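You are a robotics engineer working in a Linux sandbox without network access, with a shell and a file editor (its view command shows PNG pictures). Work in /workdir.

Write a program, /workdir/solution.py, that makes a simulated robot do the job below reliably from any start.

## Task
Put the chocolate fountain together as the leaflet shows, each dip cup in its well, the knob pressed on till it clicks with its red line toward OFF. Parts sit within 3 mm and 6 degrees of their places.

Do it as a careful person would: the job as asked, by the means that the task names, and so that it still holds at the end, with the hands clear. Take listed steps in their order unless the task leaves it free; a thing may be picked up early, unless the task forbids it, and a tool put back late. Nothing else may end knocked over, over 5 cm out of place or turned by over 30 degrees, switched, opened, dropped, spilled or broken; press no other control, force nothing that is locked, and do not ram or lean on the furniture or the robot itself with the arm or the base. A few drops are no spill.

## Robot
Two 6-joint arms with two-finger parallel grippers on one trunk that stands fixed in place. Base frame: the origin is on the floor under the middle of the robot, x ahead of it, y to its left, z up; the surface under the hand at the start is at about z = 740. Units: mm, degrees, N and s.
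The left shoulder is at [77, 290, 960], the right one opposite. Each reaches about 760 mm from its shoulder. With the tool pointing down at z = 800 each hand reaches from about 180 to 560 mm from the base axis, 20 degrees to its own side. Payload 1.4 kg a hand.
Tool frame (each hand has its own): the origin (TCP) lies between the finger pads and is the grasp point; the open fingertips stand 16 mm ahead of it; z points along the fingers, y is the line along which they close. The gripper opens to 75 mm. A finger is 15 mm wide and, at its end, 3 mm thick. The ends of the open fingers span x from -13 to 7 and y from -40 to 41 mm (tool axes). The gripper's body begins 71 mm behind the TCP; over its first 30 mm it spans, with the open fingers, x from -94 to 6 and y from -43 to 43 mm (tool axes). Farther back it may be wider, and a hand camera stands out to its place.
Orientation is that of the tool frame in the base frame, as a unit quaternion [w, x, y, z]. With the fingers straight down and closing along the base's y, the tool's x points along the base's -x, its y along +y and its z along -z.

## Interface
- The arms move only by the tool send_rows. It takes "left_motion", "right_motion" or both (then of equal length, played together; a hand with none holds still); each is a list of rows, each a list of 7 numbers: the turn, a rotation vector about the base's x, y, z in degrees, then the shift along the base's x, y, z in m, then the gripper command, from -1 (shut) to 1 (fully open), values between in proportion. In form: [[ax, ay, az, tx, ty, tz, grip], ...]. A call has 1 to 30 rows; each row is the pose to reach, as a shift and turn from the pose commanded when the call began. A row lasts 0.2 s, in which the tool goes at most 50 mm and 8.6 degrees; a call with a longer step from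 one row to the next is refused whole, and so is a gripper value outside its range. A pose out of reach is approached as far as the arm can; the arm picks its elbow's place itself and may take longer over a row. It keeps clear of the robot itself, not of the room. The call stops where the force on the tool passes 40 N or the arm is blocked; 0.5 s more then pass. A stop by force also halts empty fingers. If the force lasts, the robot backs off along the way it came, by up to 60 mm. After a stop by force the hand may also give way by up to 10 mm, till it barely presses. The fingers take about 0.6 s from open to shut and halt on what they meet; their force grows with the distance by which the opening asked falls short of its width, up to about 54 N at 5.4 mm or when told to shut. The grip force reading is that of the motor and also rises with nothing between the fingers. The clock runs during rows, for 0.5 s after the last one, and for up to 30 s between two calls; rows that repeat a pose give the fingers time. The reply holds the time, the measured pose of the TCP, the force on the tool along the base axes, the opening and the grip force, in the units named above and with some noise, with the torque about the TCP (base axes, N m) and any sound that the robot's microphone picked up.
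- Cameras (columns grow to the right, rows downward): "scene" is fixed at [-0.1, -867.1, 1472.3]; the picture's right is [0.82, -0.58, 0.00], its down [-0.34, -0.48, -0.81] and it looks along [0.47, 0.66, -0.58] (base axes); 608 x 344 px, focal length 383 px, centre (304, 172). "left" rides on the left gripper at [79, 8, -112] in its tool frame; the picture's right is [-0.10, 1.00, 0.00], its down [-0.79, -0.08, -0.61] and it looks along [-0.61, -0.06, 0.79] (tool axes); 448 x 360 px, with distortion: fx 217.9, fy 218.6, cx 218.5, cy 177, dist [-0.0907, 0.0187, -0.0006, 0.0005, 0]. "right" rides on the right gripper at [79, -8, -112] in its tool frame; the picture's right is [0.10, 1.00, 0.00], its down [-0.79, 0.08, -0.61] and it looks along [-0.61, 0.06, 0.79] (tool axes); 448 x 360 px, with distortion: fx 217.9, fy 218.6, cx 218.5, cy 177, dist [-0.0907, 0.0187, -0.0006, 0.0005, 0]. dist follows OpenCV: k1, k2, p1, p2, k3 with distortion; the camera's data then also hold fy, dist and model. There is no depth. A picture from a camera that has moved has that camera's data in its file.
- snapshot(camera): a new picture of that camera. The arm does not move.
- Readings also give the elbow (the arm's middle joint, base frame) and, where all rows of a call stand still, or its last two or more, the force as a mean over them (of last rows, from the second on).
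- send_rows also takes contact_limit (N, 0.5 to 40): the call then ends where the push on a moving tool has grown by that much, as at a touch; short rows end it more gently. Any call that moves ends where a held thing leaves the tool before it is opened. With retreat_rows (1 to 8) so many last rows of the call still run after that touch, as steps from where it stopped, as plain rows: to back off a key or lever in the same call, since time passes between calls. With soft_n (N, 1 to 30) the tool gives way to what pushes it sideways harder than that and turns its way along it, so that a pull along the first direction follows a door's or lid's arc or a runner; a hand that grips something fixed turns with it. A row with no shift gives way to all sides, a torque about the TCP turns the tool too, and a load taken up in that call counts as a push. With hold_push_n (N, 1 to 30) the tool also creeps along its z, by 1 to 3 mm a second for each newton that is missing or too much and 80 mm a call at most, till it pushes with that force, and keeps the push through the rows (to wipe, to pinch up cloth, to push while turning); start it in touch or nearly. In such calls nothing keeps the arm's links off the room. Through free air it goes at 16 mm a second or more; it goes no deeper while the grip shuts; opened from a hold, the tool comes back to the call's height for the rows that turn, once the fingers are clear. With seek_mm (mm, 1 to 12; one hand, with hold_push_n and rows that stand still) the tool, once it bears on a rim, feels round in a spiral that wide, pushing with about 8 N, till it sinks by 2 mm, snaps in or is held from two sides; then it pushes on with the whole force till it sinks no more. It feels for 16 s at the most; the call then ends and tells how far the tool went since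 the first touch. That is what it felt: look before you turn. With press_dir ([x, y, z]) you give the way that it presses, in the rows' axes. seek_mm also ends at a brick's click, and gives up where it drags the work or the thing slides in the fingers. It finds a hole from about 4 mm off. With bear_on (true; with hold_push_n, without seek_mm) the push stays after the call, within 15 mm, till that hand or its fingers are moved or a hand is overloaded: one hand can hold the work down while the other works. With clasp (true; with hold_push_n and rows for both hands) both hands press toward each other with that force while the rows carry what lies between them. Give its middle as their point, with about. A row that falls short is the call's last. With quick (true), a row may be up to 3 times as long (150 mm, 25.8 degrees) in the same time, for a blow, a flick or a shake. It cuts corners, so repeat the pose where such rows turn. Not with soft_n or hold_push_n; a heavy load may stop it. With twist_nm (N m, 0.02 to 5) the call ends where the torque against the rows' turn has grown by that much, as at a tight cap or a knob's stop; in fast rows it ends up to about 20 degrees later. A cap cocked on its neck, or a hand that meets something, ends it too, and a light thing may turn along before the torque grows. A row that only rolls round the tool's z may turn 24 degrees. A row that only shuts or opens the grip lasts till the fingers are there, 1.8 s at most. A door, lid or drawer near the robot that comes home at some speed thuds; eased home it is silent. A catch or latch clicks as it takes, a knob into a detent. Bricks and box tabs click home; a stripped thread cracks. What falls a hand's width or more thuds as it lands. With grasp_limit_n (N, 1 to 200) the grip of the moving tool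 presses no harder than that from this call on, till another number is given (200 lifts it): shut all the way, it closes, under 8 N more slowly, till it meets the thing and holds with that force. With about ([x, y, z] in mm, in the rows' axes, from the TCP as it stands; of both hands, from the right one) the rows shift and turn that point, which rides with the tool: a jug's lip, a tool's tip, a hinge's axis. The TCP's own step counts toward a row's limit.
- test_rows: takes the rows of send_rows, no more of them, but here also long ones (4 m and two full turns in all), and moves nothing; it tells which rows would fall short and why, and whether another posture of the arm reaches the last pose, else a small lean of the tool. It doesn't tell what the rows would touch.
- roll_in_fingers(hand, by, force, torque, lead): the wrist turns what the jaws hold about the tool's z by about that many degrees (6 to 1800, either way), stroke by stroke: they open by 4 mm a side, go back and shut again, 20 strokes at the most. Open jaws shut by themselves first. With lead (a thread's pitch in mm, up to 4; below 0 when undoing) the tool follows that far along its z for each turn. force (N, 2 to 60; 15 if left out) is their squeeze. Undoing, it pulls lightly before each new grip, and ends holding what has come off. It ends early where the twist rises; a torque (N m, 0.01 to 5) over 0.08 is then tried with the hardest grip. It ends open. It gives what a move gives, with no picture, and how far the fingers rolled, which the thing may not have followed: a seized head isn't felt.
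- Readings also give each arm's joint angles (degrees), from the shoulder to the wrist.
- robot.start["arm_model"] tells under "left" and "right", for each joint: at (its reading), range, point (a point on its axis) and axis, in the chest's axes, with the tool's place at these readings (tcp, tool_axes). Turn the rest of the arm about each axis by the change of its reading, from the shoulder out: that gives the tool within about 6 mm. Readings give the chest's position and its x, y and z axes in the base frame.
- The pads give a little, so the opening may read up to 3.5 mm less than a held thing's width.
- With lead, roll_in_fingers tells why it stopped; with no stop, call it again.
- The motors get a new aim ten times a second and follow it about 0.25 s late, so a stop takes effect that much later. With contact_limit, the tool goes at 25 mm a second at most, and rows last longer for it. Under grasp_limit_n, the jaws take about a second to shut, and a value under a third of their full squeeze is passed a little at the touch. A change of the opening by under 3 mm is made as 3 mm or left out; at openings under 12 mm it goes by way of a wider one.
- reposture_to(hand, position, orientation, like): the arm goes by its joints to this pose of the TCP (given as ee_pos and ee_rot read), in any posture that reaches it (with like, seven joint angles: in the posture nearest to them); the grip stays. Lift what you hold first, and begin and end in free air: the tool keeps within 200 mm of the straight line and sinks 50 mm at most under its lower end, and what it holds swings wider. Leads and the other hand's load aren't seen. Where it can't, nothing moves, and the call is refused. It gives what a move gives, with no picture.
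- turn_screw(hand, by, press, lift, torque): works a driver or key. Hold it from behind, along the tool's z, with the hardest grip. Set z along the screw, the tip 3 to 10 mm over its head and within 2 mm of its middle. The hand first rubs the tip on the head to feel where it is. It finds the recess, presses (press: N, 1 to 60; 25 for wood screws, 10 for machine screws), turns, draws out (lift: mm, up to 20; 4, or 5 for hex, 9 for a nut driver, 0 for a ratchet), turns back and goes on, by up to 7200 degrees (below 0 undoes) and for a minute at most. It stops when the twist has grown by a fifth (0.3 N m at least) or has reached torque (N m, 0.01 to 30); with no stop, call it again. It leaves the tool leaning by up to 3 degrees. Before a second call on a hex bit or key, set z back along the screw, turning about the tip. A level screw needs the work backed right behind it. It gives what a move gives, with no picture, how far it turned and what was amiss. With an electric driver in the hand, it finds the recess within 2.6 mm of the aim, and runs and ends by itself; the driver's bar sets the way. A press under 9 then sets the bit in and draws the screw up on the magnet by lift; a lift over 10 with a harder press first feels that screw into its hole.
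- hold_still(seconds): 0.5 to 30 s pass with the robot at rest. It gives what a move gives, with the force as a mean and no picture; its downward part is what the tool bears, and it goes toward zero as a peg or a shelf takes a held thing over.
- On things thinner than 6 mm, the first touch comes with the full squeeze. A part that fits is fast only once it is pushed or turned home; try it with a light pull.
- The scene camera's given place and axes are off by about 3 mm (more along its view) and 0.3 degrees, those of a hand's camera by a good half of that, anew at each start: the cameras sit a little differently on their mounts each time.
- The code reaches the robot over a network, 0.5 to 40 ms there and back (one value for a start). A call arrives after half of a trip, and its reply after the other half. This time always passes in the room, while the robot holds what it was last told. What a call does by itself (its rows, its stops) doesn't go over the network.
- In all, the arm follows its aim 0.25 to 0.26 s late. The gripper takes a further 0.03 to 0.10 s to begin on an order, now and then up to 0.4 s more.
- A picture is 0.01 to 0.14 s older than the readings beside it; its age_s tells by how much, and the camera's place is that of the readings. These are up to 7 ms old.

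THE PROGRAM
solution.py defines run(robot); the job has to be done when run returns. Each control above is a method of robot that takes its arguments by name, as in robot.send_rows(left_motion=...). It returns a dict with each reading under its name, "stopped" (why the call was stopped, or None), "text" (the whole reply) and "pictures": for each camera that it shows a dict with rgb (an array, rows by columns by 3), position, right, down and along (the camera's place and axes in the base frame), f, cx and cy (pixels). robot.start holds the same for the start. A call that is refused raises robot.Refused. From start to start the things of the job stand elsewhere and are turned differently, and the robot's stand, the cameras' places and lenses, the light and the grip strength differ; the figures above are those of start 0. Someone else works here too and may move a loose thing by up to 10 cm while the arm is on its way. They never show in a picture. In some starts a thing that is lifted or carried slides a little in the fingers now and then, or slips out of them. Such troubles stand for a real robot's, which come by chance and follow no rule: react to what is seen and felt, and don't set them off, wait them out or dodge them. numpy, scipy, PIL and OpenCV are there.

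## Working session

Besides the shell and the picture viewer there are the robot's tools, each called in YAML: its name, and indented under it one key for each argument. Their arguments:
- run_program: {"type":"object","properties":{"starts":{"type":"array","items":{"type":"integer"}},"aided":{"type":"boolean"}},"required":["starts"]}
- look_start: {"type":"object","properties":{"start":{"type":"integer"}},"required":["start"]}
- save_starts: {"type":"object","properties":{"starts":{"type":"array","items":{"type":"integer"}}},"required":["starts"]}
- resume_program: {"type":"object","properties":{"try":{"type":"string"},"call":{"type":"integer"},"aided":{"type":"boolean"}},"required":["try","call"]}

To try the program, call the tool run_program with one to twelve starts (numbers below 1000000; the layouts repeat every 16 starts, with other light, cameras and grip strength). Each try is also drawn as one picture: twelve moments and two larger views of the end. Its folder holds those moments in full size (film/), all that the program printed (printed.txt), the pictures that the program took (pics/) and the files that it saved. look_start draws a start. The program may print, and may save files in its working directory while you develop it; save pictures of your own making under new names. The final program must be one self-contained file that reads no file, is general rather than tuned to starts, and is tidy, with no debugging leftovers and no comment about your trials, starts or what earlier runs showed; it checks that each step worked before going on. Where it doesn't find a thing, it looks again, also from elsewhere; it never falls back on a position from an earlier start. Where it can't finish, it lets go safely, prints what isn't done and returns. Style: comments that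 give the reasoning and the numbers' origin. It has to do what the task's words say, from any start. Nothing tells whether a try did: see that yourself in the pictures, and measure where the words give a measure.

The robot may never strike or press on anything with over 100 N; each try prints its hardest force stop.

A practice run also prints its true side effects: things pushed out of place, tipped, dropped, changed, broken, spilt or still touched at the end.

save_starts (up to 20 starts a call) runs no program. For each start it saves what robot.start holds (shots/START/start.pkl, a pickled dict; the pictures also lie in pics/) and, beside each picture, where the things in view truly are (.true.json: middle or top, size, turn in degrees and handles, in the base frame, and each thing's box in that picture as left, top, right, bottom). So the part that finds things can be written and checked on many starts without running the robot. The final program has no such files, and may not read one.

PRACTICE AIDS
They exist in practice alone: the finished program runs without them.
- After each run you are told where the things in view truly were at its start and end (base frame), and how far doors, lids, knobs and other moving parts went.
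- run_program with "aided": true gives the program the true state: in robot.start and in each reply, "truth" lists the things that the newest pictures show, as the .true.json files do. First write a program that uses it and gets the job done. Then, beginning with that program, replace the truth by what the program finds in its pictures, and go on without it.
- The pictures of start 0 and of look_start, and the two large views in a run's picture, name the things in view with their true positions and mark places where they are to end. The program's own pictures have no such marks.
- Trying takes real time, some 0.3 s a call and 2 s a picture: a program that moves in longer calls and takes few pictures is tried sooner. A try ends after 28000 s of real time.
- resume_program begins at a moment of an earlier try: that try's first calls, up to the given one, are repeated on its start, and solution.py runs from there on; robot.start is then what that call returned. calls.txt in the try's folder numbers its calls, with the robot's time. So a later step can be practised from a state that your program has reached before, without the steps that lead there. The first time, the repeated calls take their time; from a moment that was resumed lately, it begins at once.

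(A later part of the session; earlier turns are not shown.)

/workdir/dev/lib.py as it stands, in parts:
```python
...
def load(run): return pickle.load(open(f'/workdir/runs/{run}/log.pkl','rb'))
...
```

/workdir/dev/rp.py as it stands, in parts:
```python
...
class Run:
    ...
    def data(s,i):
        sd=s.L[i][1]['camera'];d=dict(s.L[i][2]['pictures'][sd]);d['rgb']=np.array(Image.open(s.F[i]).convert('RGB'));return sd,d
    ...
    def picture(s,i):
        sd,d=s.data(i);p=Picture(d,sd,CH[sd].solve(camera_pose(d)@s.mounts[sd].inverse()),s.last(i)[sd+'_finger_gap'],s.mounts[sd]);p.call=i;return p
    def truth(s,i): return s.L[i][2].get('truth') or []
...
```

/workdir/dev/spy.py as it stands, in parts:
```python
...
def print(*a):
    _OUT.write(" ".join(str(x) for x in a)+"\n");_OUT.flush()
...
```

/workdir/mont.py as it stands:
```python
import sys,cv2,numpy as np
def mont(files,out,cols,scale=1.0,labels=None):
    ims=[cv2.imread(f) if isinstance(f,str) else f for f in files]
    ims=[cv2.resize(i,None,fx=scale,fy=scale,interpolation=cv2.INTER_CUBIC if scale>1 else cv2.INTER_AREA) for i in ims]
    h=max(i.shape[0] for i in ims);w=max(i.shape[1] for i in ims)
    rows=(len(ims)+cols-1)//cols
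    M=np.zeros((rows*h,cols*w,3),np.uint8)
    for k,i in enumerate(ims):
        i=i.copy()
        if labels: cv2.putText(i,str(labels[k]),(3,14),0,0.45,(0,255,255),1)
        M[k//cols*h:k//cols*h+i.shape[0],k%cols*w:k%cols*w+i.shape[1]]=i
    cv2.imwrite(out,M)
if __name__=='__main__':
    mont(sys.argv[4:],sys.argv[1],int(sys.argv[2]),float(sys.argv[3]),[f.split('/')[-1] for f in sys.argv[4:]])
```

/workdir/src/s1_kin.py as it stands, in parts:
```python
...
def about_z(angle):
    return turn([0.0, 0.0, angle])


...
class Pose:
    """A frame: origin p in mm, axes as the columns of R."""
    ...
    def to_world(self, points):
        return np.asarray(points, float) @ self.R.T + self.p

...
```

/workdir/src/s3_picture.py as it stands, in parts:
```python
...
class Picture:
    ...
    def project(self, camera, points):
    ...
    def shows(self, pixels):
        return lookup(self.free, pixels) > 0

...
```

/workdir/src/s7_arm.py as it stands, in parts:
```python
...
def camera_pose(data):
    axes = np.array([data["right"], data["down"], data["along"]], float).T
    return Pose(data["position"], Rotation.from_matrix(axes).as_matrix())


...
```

```bash
cd /workdir && cat src/s3*; sed -n 1,152p src/s1*
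```

```text
# ---------------------------------------------------------------- pictures

# Logarithms of red/green, blue/green and brightness, less those of the table top, which takes
# out the light and each camera's cast: mean and spread, as sampled on the things themselves.
COLOURS = {"table": ((0.0, 0.0, -0.05), (0.05, 0.05, 0.35)),
           "pale": ((0.19, 0.13, 0.1), (0.06, 0.07, 0.5)),
           "dark": ((0.5, -0.01, -1.0), (0.12, 0.09, 0.4)),
           "wood": ((0.36, -0.18, 0.0), (0.06, 0.07, 0.3)),
           "teal": ((-0.8, 0.23, -0.7), (0.25, 0.07, 0.6)),
           "pink": ((0.76, 0.45, -0.2), (0.18, 0.09, 0.6)),
           "purple": ((0.47, 0.87, -0.7), (0.1, 0.16, 0.6)),
           "yellow": ((0.39, -1.05, -0.5), (0.1, 0.25, 0.6))}
LABELS = {colour: label for label, colour in enumerate(COLOURS)}
TABLE, UNSEEN = LABELS["table"], -1


class Picture:
    """A hand camera's picture, with the joint angles at which it was taken."""

    def __init__(self, data, side, q, gap, mount):
        self.side, self.q, self.rgb = side, q, data["rgb"]
        self.focal = np.array([data["f"], data.get("fy", data["f"])])
        self.centre = np.array([data["cx"], data["cy"]]) - 0.5  # pixel middles are whole numbers here
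        self.lens = data.get("dist", np.zeros(5))
        self.tone = cv2.GaussianBlur(self.rgb.astype(np.float32), (0, 0), 0.7)
        self.free = np.zeros(self.rgb.shape[:2], np.uint8)  # 1 where it shows neither its border nor a gripper
        self.free[4:-4, 4:-4] = 1
        self.blank_hand(mount, gap)
        logs = np.log(cv2.GaussianBlur(self.rgb.astype(np.float32), (0, 0), 0.8) + 10)
        self.hue = logs @ np.array([[1, 0, 1 / 3], [-1, -1, 1 / 3], [0, 1, 1 / 3]], np.float32)
        self.labels = None

    def label(self, table_hue):
        """Give each pixel its likeliest colour."""
        costs = [(((self.hue - table_hue - mean) / spread)**2 + 2 * np.log(spread)).sum(-1)
                 for mean, spread in np.array(list(COLOURS.values()), np.float32)]
        self.labels = np.where(self.free, np.argmin(costs, axis=0), UNSEEN).astype(np.int8)

    def labels_at(self, camera, points):
        return lookup(self.labels, self.project(camera, points))

    def project(self, camera, points):
        x, y, z = np.moveaxis(camera.to_local(points), -1, 0)
        z = np.maximum(z, np.hypot(x, y) / 2.5 + 1e-6)  # what lies beside or behind lands outside the picture
        x, y = x / z, y / z
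        k1, k2, p1, p2, k3 = self.lens
        square = x * x + y * y
        gain = 1 + square * (k1 + square * (k2 + square * k3)) + 2 * (p2 * x + p1 * y)
        return np.stack([(x * gain + square * p2) * self.focal[0] + self.centre[0],
                         (y * gain + square * p1) * self.focal[1] + self.centre[1]], -1)

    def blank_hand(self, camera, gap):
        """Mark what a gripper covers as unseen. `camera` is this picture's, in that gripper's tool frame."""
        cover = np.zeros_like(self.free)
        rail = np.array(list(itertools.product((7, -94), (-45, 45), (-60, -100))))
        for corners in (finger_points(gap, 1), finger_points(gap, -1), rail):
            if camera.to_local(corners)[:, 2].max() > 0:
                cv2.fillConvexPoly(cover, cv2.convexHull(np.round(self.project(camera, corners)).astype(np.int32)), 1)
        self.free[cv2.dilate(cover, np.ones((7, 7), np.uint8)) > 0] = 0

    def shows(self, pixels):
        return lookup(self.free, pixels) > 0

    def find_edges(self, pixels, normals, reach):
        """How far along each normal the nearest clear edge lies, and how clear it is (0 to 1)."""
        offsets = np.arange(-np.ceil(reach.max()) - 1, np.ceil(reach.max()) + 1.1, 0.25)
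        across = (pixels[:, None] + normals[:, None] * offsets[:, None]).astype(np.float32)
        along = (normals[:, None, ::-1] * [-1, 1]).astype(np.float32)
        profile = sum(cv2.remap(self.tone, across + step * along, None, cv2.INTER_CUBIC,
                                borderMode=cv2.BORDER_REPLICATE) for step in (-1, 0, 1)) / 3
        profile /= profile.mean(1, keepdims=True) / 2 + 60  # the offset keeps the grain of dark areas from counting
        slope = np.linalg.norm(profile[:, 4:] - profile[:, :-4], axis=-1)
        before, here, after, offsets = slope[:, :-2], slope[:, 1:-1], slope[:, 2:], offsets[3:-3]
        peaks = here * ((here >= before) & (here > after) & (np.abs(offsets) <= reach[:, None]))
        best = np.arange(len(pixels)), (peaks * np.exp(-1.4 * (offsets / reach[:, None])**2)).argmax(1)
        bend = np.minimum(before[best] - 2 * here[best] + after[best], -1e-9)
        between = np.clip(0.5 * (before[best] - after[best]) / bend, -1, 1)
        return offsets[best[1]] + 0.25 * between, np.clip((peaks[best] - 0.025) / 0.1, 0, 1)

    def grain(self):
        """The direction across the edges at each pixel, as a complex number of twice that angle; 0 where it is plain."""
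        tone = np.log(self.tone + 30)
        slope = cv2.Sobel(tone, -1, 1, 0) + 1j * cv2.Sobel(tone, -1, 0, 1)
        grain = self.free * (slope**2).sum(-1) / ((np.abs(slope)**2).sum(-1) + 0.1)
        return np.dstack([grain.real, grain.imag]).astype(np.float32)

    def find_outline(self, colour, pixels, normals, reach):
        """Like find_edges, but only for a thing's outline against the table, which can be told from far off."""
        outward = np.where(((pixels - pixels.mean(0)) * normals).sum(1) < 0, -1.0, 1.0)[:, None]
        normals, offsets = normals * outward, np.arange(-24.0, 25.0)
        outermost = (pixels @ normals.T).max(0) - (pixels * normals).sum(1) < 1.0
        labels = lookup(self.labels, pixels[:, None] + normals[:, None] * offsets[:, None])
        inside, outside = (sliding_window_view(labels == LABELS[name], 4, axis=1).mean(2) for name in (colour, "table"))
        steps, offsets = inside[:, :-5] * outside[:, 5:], offsets[4:-4]
        best = np.arange(len(pixels)), (steps * np.exp(-0.2 * (offsets / reach[:, None])**2)
                                        * (np.abs(offsets) <= reach[:, None])).argmax(1)
        return offsets[best[1]] * outward[:, 0], (steps[best] > 0.5) * outermost


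def lookup(image, pixels):
    """The image's values at these pixels; outside it, those of its border."""
    index = (pixels + 0.5).astype(np.int32)
    return image[index[..., 1].clip(0, image.shape[0] - 1), index[..., 0].clip(0, image.shape[1] - 1)]
import collections
import functools
import itertools

import cv2
import numpy as np
from numpy.lib.stride_tricks import sliding_window_view
from scipy.optimize import minimize
from scipy.spatial.distance import cdist
from scipy.spatial.transform import Rotation

TABLE_Z = 740.0
UP = np.array([0.0, 0.0, 1.0])
SIDES = ("left", "right")


# ---------------------------------------------------------------- geometry

def turn(vector):
    """Rotation matrix of a rotation vector in degrees."""
    return cv2.Rodrigues(np.radians(np.asarray(vector, float)))[0]


def turn_vector(matrix):
    return Rotation.from_matrix(matrix).as_rotvec(degrees=True)


def about_z(angle):
    return turn([0.0, 0.0, angle])


def wrap(angle):
    return (angle + 180.0) % 360.0 - 180.0


def bearing(vector):
    return float(np.degrees(np.arctan2(vector[1], vector[0])))


def unit(vectors):
    return vectors / (np.linalg.norm(vectors, axis=-1, keepdims=True) + 1e-12)


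class Pose:
    """A frame: origin p in mm, axes as the columns of R."""

    def __init__(self, p, R=None):
        self.p = np.array(p, float)
        self.R = np.eye(3) if R is None else np.array(R, float)

    def __matmul__(self, other):
        return Pose(self.p + self.R @ other.p, self.R @ other.R)

    def inverse(self):
        return Pose(-self.R.T @ self.p, self.R.T)

    def to_world(self, points):
        return np.asarray(points, float) @ self.R.T + self.p

    def to_local(self, points):
        return (np.asarray(points, float) - self.p) @ self.R

    def shifted(self, shift):
        return Pose(self.p + shift, self.R)

    def twisted(self, twist):
        """Shifted by twist[:3] and turned by twist[3:] about its own origin."""
        return Pose(self.p + twist[:3], turn(twist[3:]) @ self.R)

    def twist_to(self, other):
        return np.r_[other.p - self.p, turn_vector(other.R @ self.R.T)]

    def nudged(self, twist):
        """Like twisted, for a twist given in this frame's own axes."""
        return self @ Pose(twist[:3], turn(twist[3:]))

    def leverage(self):
        """Maps a small nudge of this frame to a twist about the base's origin."""
        arm = np.radians(np.cross(self.p, self.R.T).T)
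        return np.block([[self.R, arm], [np.zeros((3, 3)), self.R]])

    def lean(self):
        return float(np.degrees(np.arccos(np.clip(self.R[2, 2], -1.0, 1.0))))


def tool_axes(heading, tilt):
    """Jaws level, fingers tilted from straight down toward the heading."""
    return about_z(heading) @ turn([0.0, -tilt, 0.0]) @ np.diag([-1.0, 1.0, -1.0])


# -------------------------------------------------------------- kinematics

class Chain:
    """One arm's kinematics. Lengths and joint ranges are those of arm_model.

    The angles are: heading of the arm's plane, shoulder, elbow and wrist
    pitch (as the robot reads them), side swing and roll of the wrist.
    """

    SHOULDER, UPPER, FORE, WRIST, HAND, TCP_OFFSET = 20.0, 264.0, 252.3, 73.9, 166.4, 44.0
    STRAIGHT = 13.76  # elbow reading at which upper arm and forearm are in line
    LOW = np.array([-140.0, -88.0, 18.0, -88.0, -88.0, -118.0])  # a straighter elbow steers poorly
    HIGH = np.array([140.0, 118.0, 175.0, 88.0, 88.0, 118.0])

    def __init__(self, foot):
        self.foot = np.array(foot, float)

    def frames(self, q, errors=None):
        """The foot's frame, the frame after each joint, and the TCP's pose.

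        errors holds a nudge for each of the first seven.
        """
        steps = ((self.foot, [0, 0, 0]),
                 ([0, 0, 0], [0, 0, q[0]]),
                 ([self.SHOULDER, 0, 0], [0, q[1] - 90.0, 0]),
                 ([self.UPPER, 0, 0], [0, q[2] - self.STRAIGHT, 0]),
                 ([self.FORE, 0, 0], [0, q[3] + self.STRAIGHT, 0]),
                 ([self.WRIST, 0, 0], [0, 0, q[4]]),
                 ([0, 0, 0], [q[5], 0, 0]))
        frame, frames = Pose([0, 0, 0]), []
        for link, (shift, rotation) in enumerate(steps):
            frame = frame @ Pose(shift, turn(rotation))
            if errors is not None:
                frame = frame.nudged(errors[link])
            frames.append(frame)
        tool = Pose([self.HAND, 0, -self.TCP_OFFSET], [[0, 0, 1], [0, 1, 0], [-1, 0, 0]])
        return frames + [frame @ tool]

    def pose(self, q):
        return self.frames(q)[-1]

    def solve(self, pose):
        """Elbow-up joint angles for a TCP pose. The farther it is out of reach, the more the elbow is overbent."""
        wrist = pose.to_world([-self.TCP_OFFSET, 0.0, -self.HAND]) - self.foot
        heading = bearing(wrist)
        axes = about_z(-heading) @ pose.R
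        pitch = np.degrees(np.arctan2(-axes[2, 2], axes[0, 2]))
        swing = np.degrees(np.arcsin(np.clip(axes[1, 2], -1.0, 1.0)))
        jaws = about_z(-swing) @ turn([0.0, -pitch, 0.0]) @ axes[:, 1]
        roll = np.degrees(np.arctan2(jaws[2], jaws[1]))
        out = np.hypot(*wrist[:2]) - self.SHOULDER - self.WRIST * np.cos(np.radians(pitch))
        rise = wrist[2] + self.WRIST * np.sin(np.radians(pitch))
        cosine = (out**2 + rise**2 - self.UPPER**2 - self.FORE**2) / (2 * self.UPPER * self.FORE)
        bend = np.arccos(max(cosine, -1.0)) if cosine < 1.0 else -np.arccosh(cosine)
        lift = np.arctan2(rise, out) + np.arctan2(self.FORE * np.sin(bend),
                                                  self.UPPER + self.FORE * np.cos(bend))
        shoulder, elbow = 90.0 - np.degrees(lift), np.degrees(bend) + self.STRAIGHT
        return np.array([heading, shoulder, elbow, pitch + 90.0 - shoulder - elbow, swing, roll])

    def margin(self, q):
        """Degrees left to the nearest joint limit."""
        return float(np.minimum(q - self.LOW, self.HIGH - q).min())
```

```bash
cd /workdir && ls v | head -50; ls runs/020_start3 | head -30; cat runs/020_start3/printed.txt | tail -5; python3 - <<'E'
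import json,glob
f=glob.glob('/workdir/shots/*/pics/*scene*.true.json')+glob.glob('/workdir/shots/*/*scene*.true.json')
print(f[:2])
d=json.load(open(f[0]))
for t in (d if isinstance(d,list) else d.get('things',d)): print(t)
E
```

```text
a.png
b.png
calls.pkl
calls.txt
ck0.pkl
ck1.pkl
ck10.pkl
ck11.pkl
ck12.pkl
ck13.pkl
ck2.pkl
ck3.pkl
ck4.pkl
ck5.pkl
ck6.pkl
ck7.pkl
ck8.pkl
ck9.pkl
events.pkl
film
film.png
out.txt
pics
printed.txt
solution.py
['/workdir/shots/3/pics/000_scene.true.json', '/workdir/shots/8/pics/000_scene.true.json']
{'name': 'fountain base', 'centre': [498.0, 71.0, 777.0], 'size': [320.0, 170.0, 74.0], 'yaw': -93.0, 'tilt': 0, 'foot_top_z': [740.0, 814.0], 'box': [267, 120, 356, 201]}
{'name': 'fountain basin', 'centre': [384.0, 367.0, 769.0], 'size': [151.0, 151.0, 58.0], 'yaw': -159.0, 'tilt': 0, 'foot_top_z': [740.0, 798.0], 'box': [220, 111, 258, 141]}
{'name': 'long tower sleeve', 'centre': [349.0, 193.0, 762.0], 'size': [42.0, 42.0, 44.0], 'yaw': 84.0, 'tilt': 0, 'foot_top_z': [740.0, 784.0], 'box': [252, 150, 265, 165]}
{'name': 'large fountain tier', 'centre': [579.0, 399.0, 756.0], 'size': [112.0, 112.0, 32.0], 'yaw': -86.0, 'tilt': 0, 'foot_top_z': [740.0, 772.0], 'box': [261, 94, 287, 112]}
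{'name': 'short tower sleeve', 'centre': [701.0, 274.0, 755.0], 'size': [42.0, 42.0, 30.0], 'yaw': 157.0, 'tilt': 0, 'foot_top_z': [740.0, 770.0], 'box': [309, 98, 319, 109]}
{'name': 'medium fountain tier', 'centre': [327.0, -196.0, 756.0], 'size': [92.0, 92.0, 32.0], 'yaw': -34.0, 'tilt': 0, 'foot_top_z': [740.0, 772.0]}
{'name': 'short tower sleeve', 'centre': [324.0, -27.0, 755.0], 'size': [42.0, 42.0, 30.0], 'yaw': -67.0, 'tilt': 0, 'foot_top_z': [740.0, 770.0], 'box': [285, 195, 297, 209]}
{'name': 'small fountain tier', 'centre': [371.0, -447.0, 756.0], 'size': [72.0, 72.0, 32.0], 'yaw': 114.0, 'tilt': 0, 'foot_top_z': [740.0, 772.0], 'box': [380, 277, 403, 301]}
{'name': 'fountain auger', 'centre': [644.0, -285.0, 864.0], 'size': [22.0, 22.0, 233.0], 'yaw': -102.0, 'tilt': 0, 'foot_top_z': [748.0, 981.0], 'box': [409, 159, 432, 195]}
{'name': 'fountain crown', 'centre': [283.0, 99.0, 753.0], 'size': [54.0, 54.0, 26.0], 'yaw': -56.0, 'tilt': 0, 'foot_top_z': [740.0, 766.0], 'box': [251, 176, 267, 192]}
{'name': 'pink dip cup', 'centre': [569.0, -434.0, 763.0], 'size': [50.0, 48.0, 46.0], 'yaw': -94.0, 'tilt': 0, 'foot_top_z': [740.0, 786.0]}
{'name': 'teal dip cup', 'centre': [358.0, -318.0, 763.0], 'size': [50.0, 48.0, 46.0], 'yaw': -104.0, 'tilt': 0, 'foot_top_z': [740.0, 786.0], 'box': [351, 257, 368, 266]}
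{'name': 'yellow dip cup', 'centre': [451.0, -237.0, 763.0], 'size': [50.0, 48.0, 46.0], 'yaw': 34.0, 'tilt': 0, 'foot_top_z': [740.0, 786.0], 'box': [353, 211, 369, 222]}
{'name': 'purple dip cup', 'centre': [537.0, -277.0, 763.0], 'size': [50.0, 48.0, 46.0], 'yaw': -133.0, 'tilt': 0, 'foot_top_z': [740.0, 786.0], 'box': [380, 204, 396, 218]}
{'name': 'control knob', 'centre': [532.0, -133.0, 749.0], 'size': [23.0, 23.0, 18.0], 'yaw': -77.0, 'tilt': 0, 'foot_top_z': [740.0, 757.0], 'box': [351, 185, 358, 193]}
{'name': 'auger holder', 'centre': [644.0, -285.0, 770.0], 'size': [80.0, 80.0, 60.0], 'yaw': -102.0, 'tilt': 0, 'foot_top_z': [740.0, 800.0], 'box': [392, 184, 425, 211]}
```

View /workdir/start0/pics/000_scene.png

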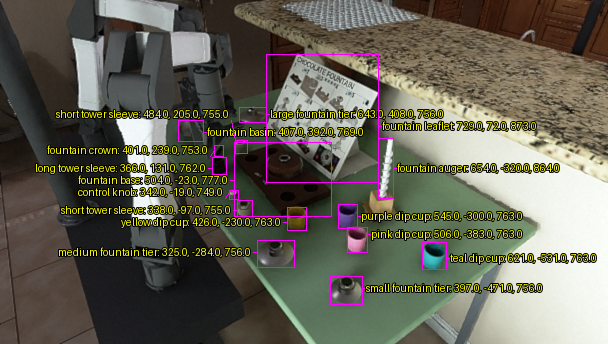

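```bash
cd /workdir/dev && export OMP_NUM_THREADS=1 OPENBLAS_NUM_THREADS=1; cat leaf.py | head -40; cat lib.py; cat mont.py 2>/dev/null | head -20; ls ../runs
```

```text
from off import *
import json,glob
def runname(s): return ('008' if s<28 else '009')+f'_start{s}'
def alltruth(s):
    T={}
    for e in load(runname(s)):
        for t in e['truth']: T[(t['name'],round(t['centre'][1]/40) if 'short' in t['name'] else 0)]=t
    for f in glob.glob(f'../shots/{s%16}/pics/*.true.json'):
        for t in json.load(open(f))['things']:
            if 'leaf' in t['name']: T.setdefault((t['name'],0),t)
    return T
if __name__=='__main__':
  ims=[]
  for s in range(16,32):
    L=load(runname(s));T=alltruth(s)
    lf=T.get(('fountain leaflet',0)) or dict(centre=[760,60,873],yaw=-90);print(s,lf and (lf['centre'],lf['yaw']))
    c=np.array(lf['centre'],float);yaw=np.radians(lf['yaw']+90)
    fw=np.array([np.cos(yaw),np.sin(yaw),0]);rt=np.array([np.sin(yaw),-np.cos(yaw),0])
    foot=c*[1,1,0]+[0,0,740]-96*fw;up=fw*np.sin(np.radians(27))+np.array([0,0,np.cos(np.radians(27))])
    U,V=np.meshgrid(np.arange(-225,225,1.),np.arange(310,-20,-1.))
    P=foot+U[...,None]*rt+V[...,None]*up;best=None
    for e in L[1:17]:
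        cam=Cam(e['pic']);uv=cam.proj(P).astype(np.float32)
        m=np.ones((360,448),np.uint8);m[140:,110:340]=0
        ok=cv2.remap(m,uv[...,0],uv[...,1],0)*((P-cam.p)@cam.R[:,2]>10)
        sc=ok[200:,225:].mean()+.3*ok.mean()-np.linalg.norm(cam.p-P[260,330])/2000
        if best is None or sc>best[0]: best=(sc,cv2.remap(cam.rgb[...,::-1],uv[...,0],uv[...,1],cv2.INTER_CUBIC))
    ims.append(best[1])
  mont(ims,'../v/a.png',4,1,list(range(16,32)))
import sys,pickle,glob,json,time
sys.path.insert(0,'/workdir')
from mont import mont
for _f in sorted(glob.glob('/workdir/src/s*.py')): exec(compile(open(_f).read(),_f,'exec'))
np.set_printoptions(precision=2,suppress=True,linewidth=200)
def load(run): return pickle.load(open(f'/workdir/runs/{run}/log.pkl','rb'))
def runname(s): return ('008' if s<28 else '009')+f'_start{s}'
def quat(q): return Rotation.from_quat([q[1],q[2],q[3],q[0]]).as_matrix()
def campose(pic):
    u,_,v=np.linalg.svd(np.array([pic['right'],pic['down'],pic['along']],float).T);return Pose(pic['position'],u@v)
def reading(r,side): return Pose(r[side+'_ee_pos'],quat(r[side+'_ee_rot']))
TN={'fountain base':'base','fountain basin':'basin','long tower sleeve':'long sleeve','short tower sleeve':'short sleeve','large fountain tier':'large tier','medium fountain tier':'medium tier','small fountain tier':'small tier','fountain auger':'auger','fountain crown':'crown','control knob':'knob','fountain leaflet':'leaflet','auger holder':'holder',**{c+' dip cup':c+' cup' for c in('pink','teal','yellow','purple')}}
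NAMES=list(KINDS)+['short sleeve']
CH={'left':Chain([60,300,960]),'right':Chain([60,-300,960])}
def setup(L):
    mounts={}
    for e in L:
        if e['cam']!='scene' and e['cam'] not in mounts: mounts[e['cam']]=reading(e['read'],e['cam']).inverse()@campose(e['pic'])
    w=World(CH,mounts,NAMES);pics=[]
    for e in L:
        if e['cam']=='scene':continue
        s=e['cam'];q=CH[s].solve(campose(e['pic'])@mounts[s].inverse());p=Picture(e['pic'],s,q,e['read'][s+'_finger_gap'],mounts[s]);p.tag=e['tag'];pics.append(p)
    return w,pics
def truths(L):
    T=[]
    for e in L:
        for t in e['truth'] or []:
            n=TN.get(t['name'])
            if n is None: continue
            if not any(a==n and np.hypot(*(np.array(t['centre'])-b['centre'])[:2])<30 for a,b in T): T.append((n,t))
    out=[]
    for n,t in T:
        R=about_z(t['yaw']+90);p=np.array(t['centre'][:2]+[t['foot_top_z'][0]],float)
        if n=='leaflet':p=p-96*R[:,0]
        out.append((n,Pose(p,R)))
    return out
def draw(w,p,sc=2,things=None,gamma=.8):
    im=cv2.resize((255*(p.rgb[...,::-1]/255.)**gamma).astype(np.uint8),None,fx=sc,fy=sc,interpolation=cv2.INTER_CUBIC)
    w.q[p.side]=p.q;cam=w.camera(p)
    for t,(P,S) in w.visible_edges(p,things or w.known()).items():
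        for u in (p.project(cam,w.pose(t).to_world(P))+.5)*sc-.5: cv2.circle(im,tuple(np.round(u*16).astype(int)),10,(0,0,255),-1,cv2.LINE_AA,4)
    cs,_=cv2.findContours(cv2.resize(p.free,None,fx=sc,fy=sc,interpolation=0),cv2.RETR_LIST,cv2.CHAIN_APPROX_NONE);cv2.drawContours(im,cs,-1,(255,200,0),1)
    return im[::-1,::-1].copy()
002_start2
003_start0
004_start0
004_start4
005_start0
006_start0
007_start0
008_start16
008_start17
008_start18
008_start19
008_start20
008_start21
008_start22
008_start23
008_start24
008_start25
008_start26
008_start27
009_start28
009_start29
009_start30
009_start31
010_start16
011_start0
012_start0
013_start0
014_start0
014_start1
015_start0
015_start1
016_start0
017_start0
018_start3
019_start3
020_start3
020_start4
021_start4
021_start5
021_start7
022_start2
022_start4
022_start5
022_start6
022_start7
022_start8
023_start2
023_start6
```

```bash
cd /workdir/dev && export OMP_NUM_THREADS=1 OPENBLAS_NUM_THREADS=1; cat > z1.py <<'E'
from rp import *
# crops around a true point: housing top from the nearest pictures; auger from nearest pictures
R=Run('020_start3')
def crop(i,P,h=40,sc=6):
    sd,d=R.data(i);p=R.picture(i);c=p.project(camera_pose(d),np.array(P,float))
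    im=cv2.getRectSubPix(p.rgb,(2*h,2*h),tuple(c.astype(float)))
    im=(255*(im[...,::-1]/255.)**.7).astype(np.uint8)
    return cv2.resize(im,None,fx=sc,fy=sc,interpolation=cv2.INTER_CUBIC)[::-1,::-1].copy()
H=Pose([498,71,740],about_z(-3)).to_world([18.6,0,74])
c=[]
for i in sorted(R.F):
    if i>200:break
    sd,d=R.data(i);cam=camera_pose(d);p=R.picture(i);px=p.project(cam,H)
    if p.shows(px[None])[0]:
        v=cam.p-H;c.append((np.linalg.norm(v)/ (v[2]/np.linalg.norm(v))**3,i,v))
c.sort(key=lambda x:x[0]);print(c[:8])
mont([crop(i,H,36,6) for _,i,_ in c[:6]],'../v/a.png',3,1,[i for _,i,_ in c[:6]])
E
python3 z1.py
```

```text
[(np.float64(-16333315.838690333), 86, array([-110.77,  166.07,   -4.6 ])), (np.float64(-11561656.381861556), 96, array([-108.97,  168.57,   -5.2 ])), (np.float64(-9680890.002689125), 102, array([-109.37,  164.47,   -5.4 ])), (np.float64(-8909845.209789729), 76, array([-108.37,  166.67,   -5.6 ])), (np.float64(-6535362.123636877), 94, array([-111.07,  167.47,   -6.3 ])), (np.float64(-6464634.87277775), 64, array([-108.77,  165.47,   -6.2 ])), (np.float64(-6237917.112822815), 70, array([-109.57,  165.67,   -6.3 ])), (np.float64(-6052346.052349413), 128, array([-108.37,  164.67,   -6.3 ]))]
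```

View /workdir/v/a.png

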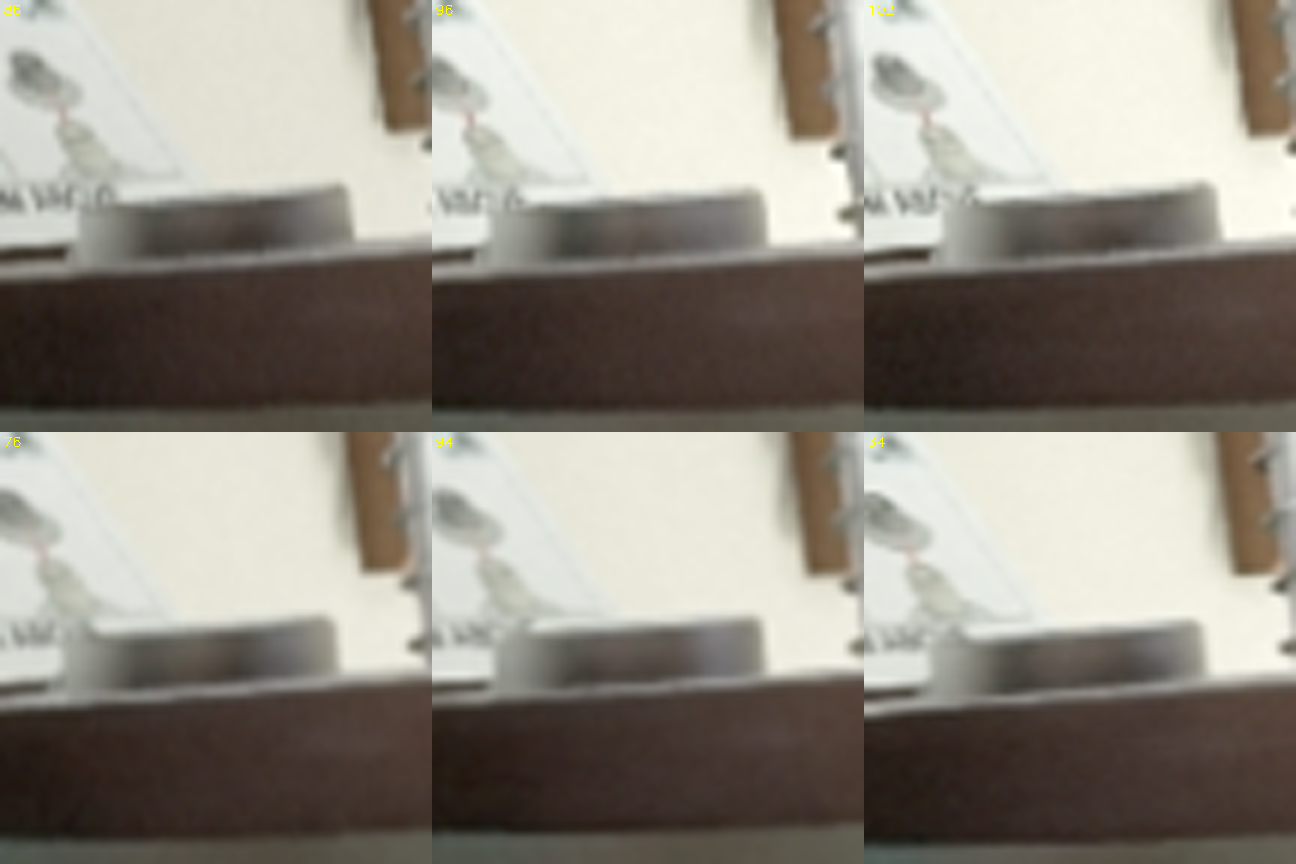

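```bash
cd /workdir/dev && export OMP_NUM_THREADS=1 OPENBLAS_NUM_THREADS=1; sed -i 's/if p.shows(px\[None\])\[0\]:/if p.shows(px[None])[0] and cam.p[2]>H[2]+30:/; s/if i>200:break/if i>290:break/; s/crop(i,H,36,6)/crop(i,H,30,6)/' z1.py; python3 z1.py
```

```text
Traceback (most recent call last):
  File "/workdir/dev/z1.py", line 13, in <module>
    sd,d=R.data(i);cam=camera_pose(d);p=R.picture(i);px=p.project(cam,H)
                                        ~~~~~~~~~^^^
  File "/workdir/dev/rp.py", line 17, in picture
    sd,d=s.data(i);p=Picture(d,sd,CH[sd].solve(camera_pose(d)@s.mounts[sd].inverse()),s.last(i)[sd+'_finger_gap'],s.mounts[sd]);p.call=i;return p
                                  ~~^^^^
KeyError: 'scene'
```

View /workdir/v/a.png

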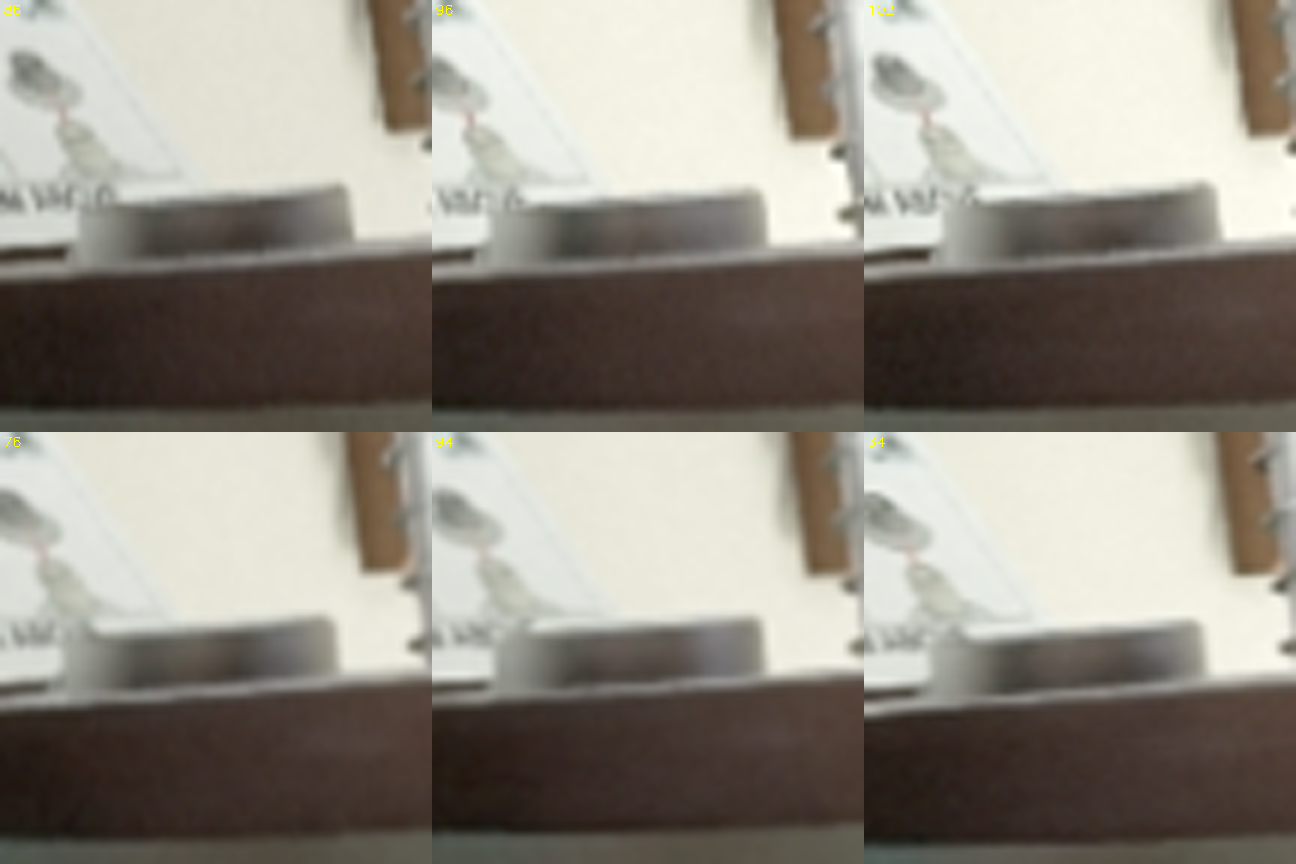

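```bash
cd /workdir/dev && export OMP_NUM_THREADS=1 OPENBLAS_NUM_THREADS=1; sed -i "s/    if i>290:break/    if i>290:break\n    if R.L[i][1]['camera']=='scene':continue/; s/crop(i,H,30,6)/crop(i,H,30,5)/" z1.py; python3 z1.py | cut -c1-400
```

```text
[(np.float64(399.30053685946564), 290, array([-110.97,   55.87,  170.9 ])), (np.float64(452.7742541661769), 270, array([-111.87,   52.97,  136.7 ])), (np.float64(455.12148308958444), 281, array([-128.97,   67.17,  218.1 ])), (np.float64(466.2516255863887), 274, array([-109.67,   54.37,  128.9 ])), (np.float64(467.8883576328341), 276, array([-109.27,   55.17,  128.4 ])), (np.float64(475.17800674444
```

```bash
cd /workdir/dev && export OMP_NUM_THREADS=1 OPENBLAS_NUM_THREADS=1; grep "^@" ../runs/020_start3/out.txt | tr '\n' ';'; sed -i "s/if i>290:break/if i>255:break/" z1.py; python3 z1.py | cut -c1-600
```

```text
@ 0 call 19;@ 1 call 52;@ 2 call 175;@ 3 call 196;@ 4 call 213;@ 5 call 229;@ 6 call 281;@ 7 call 307;@ 8 call 325;@ 9 call 344;@ 10 call 363;@ 11 call 383;@ 12 call 405;@ 13 call 617;[(np.float64(662.6771634260072), 17, array([-208.47,   27.57,  307.  ])), (np.float64(799.7105393130747), 254, array([-132.67,  200.17,  305.5 ])), (np.float64(848.776363497076), 14, array([-134.97,  208.77,  302.7 ])), (np.float64(949.2860027110688), 12, array([-205.37, -169.63,  304.3 ])), (np.float64(950.4420624308549), 252, array([-198.07, -177.43,  302.6 ])), (np.float64(1025.659833990968), 196, array([-151.37,  -20.83,  104.7 ])), (np.float64(1485.709711764478), 242, array([-330.57,   88.87,  317.3 ])), (np.float64(1535.8584062045654), 245, array([-270.27,  214.47,  313.  ]))]
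```

View /workdir/v/a.png

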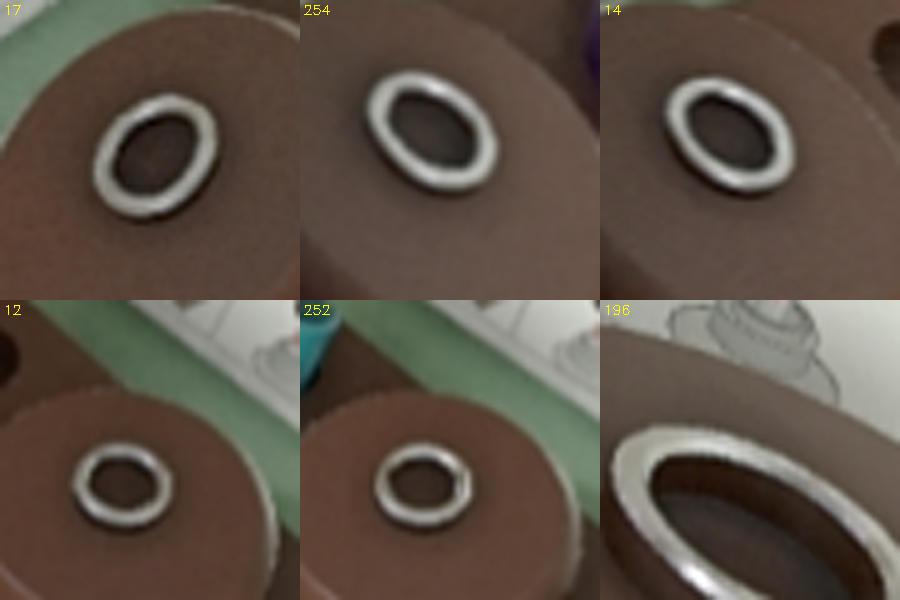

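```bash
cd /workdir/dev && export OMP_NUM_THREADS=1 OPENBLAS_NUM_THREADS=1; cat > z2.py <<'E'
from rp import *
R=Run('020_start3')
o=[]
for i in (407,414,418,422):
    sd,d=R.data(i);im=d['rgb'][::-1,::-1,::-1]
    o.append(cv2.resize(im,None,fx=2,fy=2,interpolation=cv2.INTER_CUBIC))
mont(o,'../v/a.png',2,.8,[407,414,418,422])
for i in (407,414,416,418,422,434): print(i,[ (t['centre'],t['tilt'],t['yaw'],t['foot_top_z']) for t in R.truth(i) if 'fountain auger' in t['name']])
E
python3 z2.py
```

```text
407 [([644.0, -285.0, 864.0], 0, -102.0, [748.0, 981.0])]
414 [([642.0, -286.0, 927.0], 1, -102.0, [811.0, 1044.0])]
416 [([524.0, 74.0, 1146.0], 4, -64.0, [1029.0, 1263.0])]
418 [([524.0, 74.0, 1146.0], 4, -64.0, [1029.0, 1263.0])]
422 [([524.0, 75.0, 1138.0], 5, -64.0, [1021.0, 1255.0])]
434 [([523.0, 75.0, 934.0], 5, -65.0, [817.0, 1052.0])]
```

View /workdir/v/a.png

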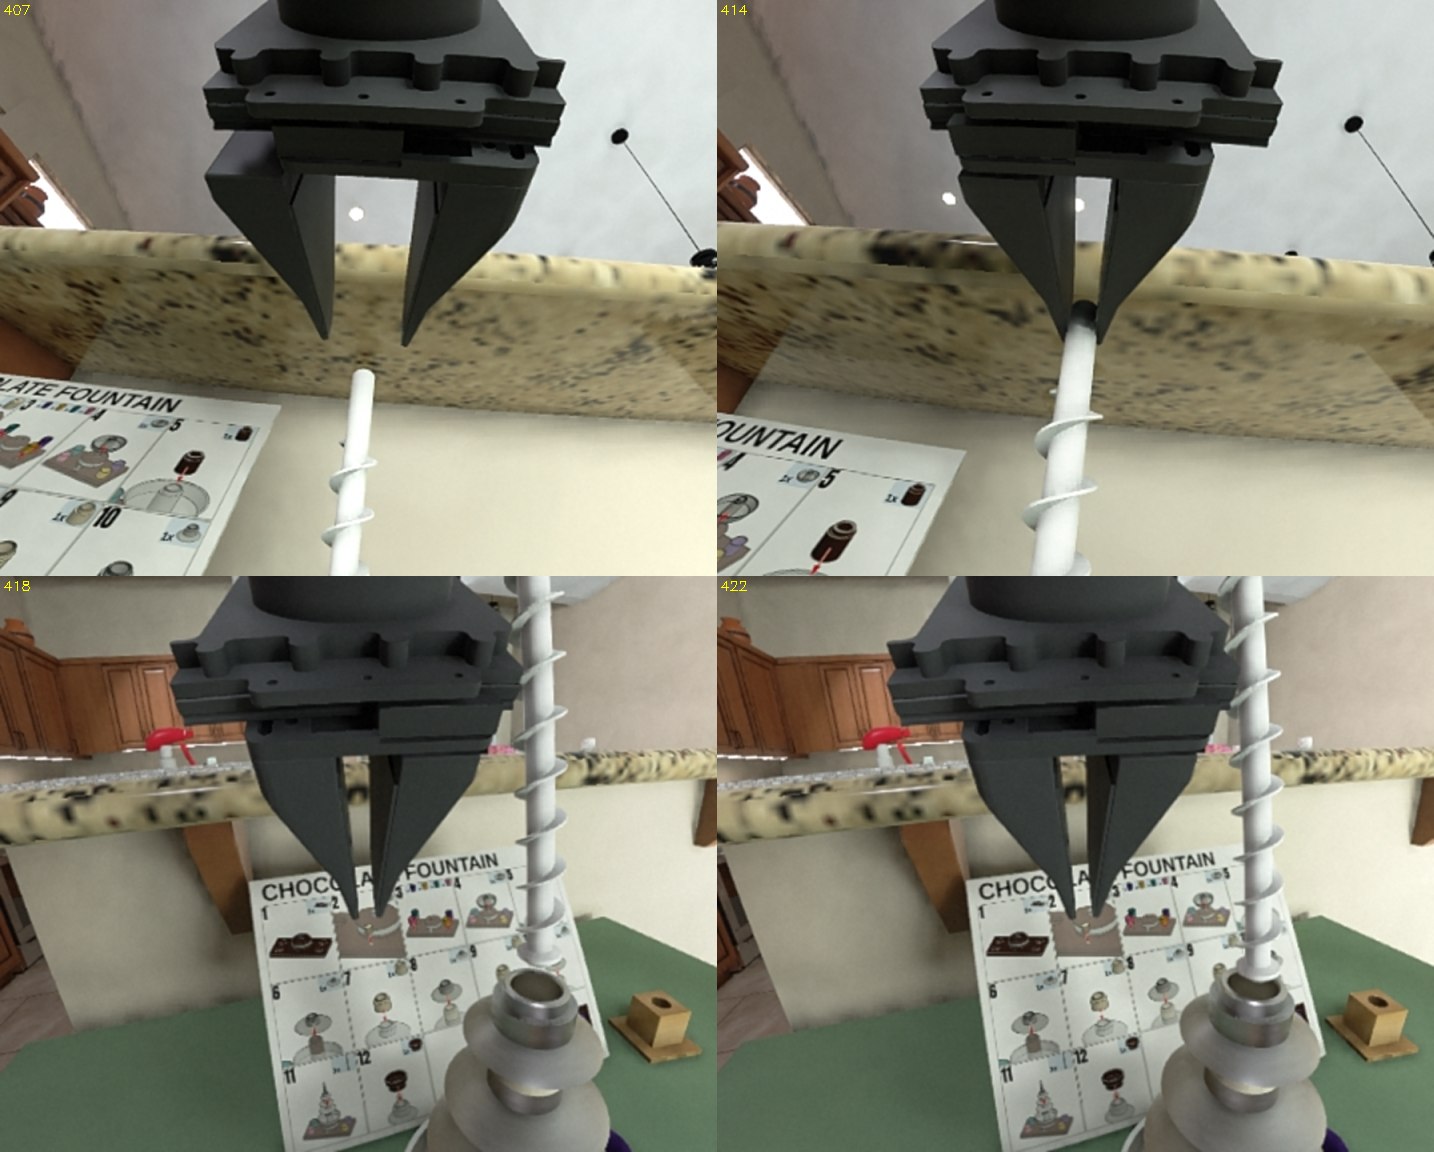

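```bash
cd /workdir/dev && export OMP_NUM_THREADS=1 OPENBLAS_NUM_THREADS=1; cat > z2.py <<'E'
from rp import *
R=Run('020_start3')
o=[]
for i,(x,y) in ((418,(335,235)),(422,(335,240)),(436,(335,240)),(414,(222,270))):
    sd,d=R.data(i);im=d['rgb'][::-1,::-1,::-1]
    o.append(cv2.resize(im[y-45:y+45,x-35:x+35],None,fx=6,fy=6,interpolation=cv2.INTER_CUBIC))
mont(o,'../v/a.png',4,.85,[418,422,436,414])
# radius from the hand's own view
for i in (414,416):
  p=R.picture(i);cam=R.mounts['right']
  # rod along tool -x ... through grip point
  for s in (15,20,30,45):
    c=np.array([3.+s,0,10]);ys=np.arange(-14,14,.1);P=c+ys[:,None]*[0,1,0];px=p.project(cam,P).astype(np.float32)
    prof=cv2.remap(p.rgb.astype(np.float32),px[None],None,cv2.INTER_CUBIC)[0];g=np.linalg.norm(prof[6:]-prof[:-6],axis=1);y=ys[3:-3]
    a=y[(g*(y<-2)).argmax()];b=y[(g*(y>2)).argmax()];print(i,s,a,b,b-a)
E
python3 z2.py
```

```text
414 15 -5.7000000000000295 6.599999999999927 12.299999999999956
414 20 -5.60000000000003 6.599999999999927 12.199999999999957
414 30 -5.4000000000000306 6.8999999999999275 12.299999999999958
414 45 -5.100000000000032 11.899999999999906 16.999999999999936
416 15 -12.000000000000007 6.699999999999925 18.699999999999932
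416 20 -5.60000000000003 6.599999999999927 12.199999999999957
416 30 -5.50000000000003 6.8999999999999275 12.399999999999958
416 45 -5.50000000000003 11.999999999999908 17.499999999999936
```

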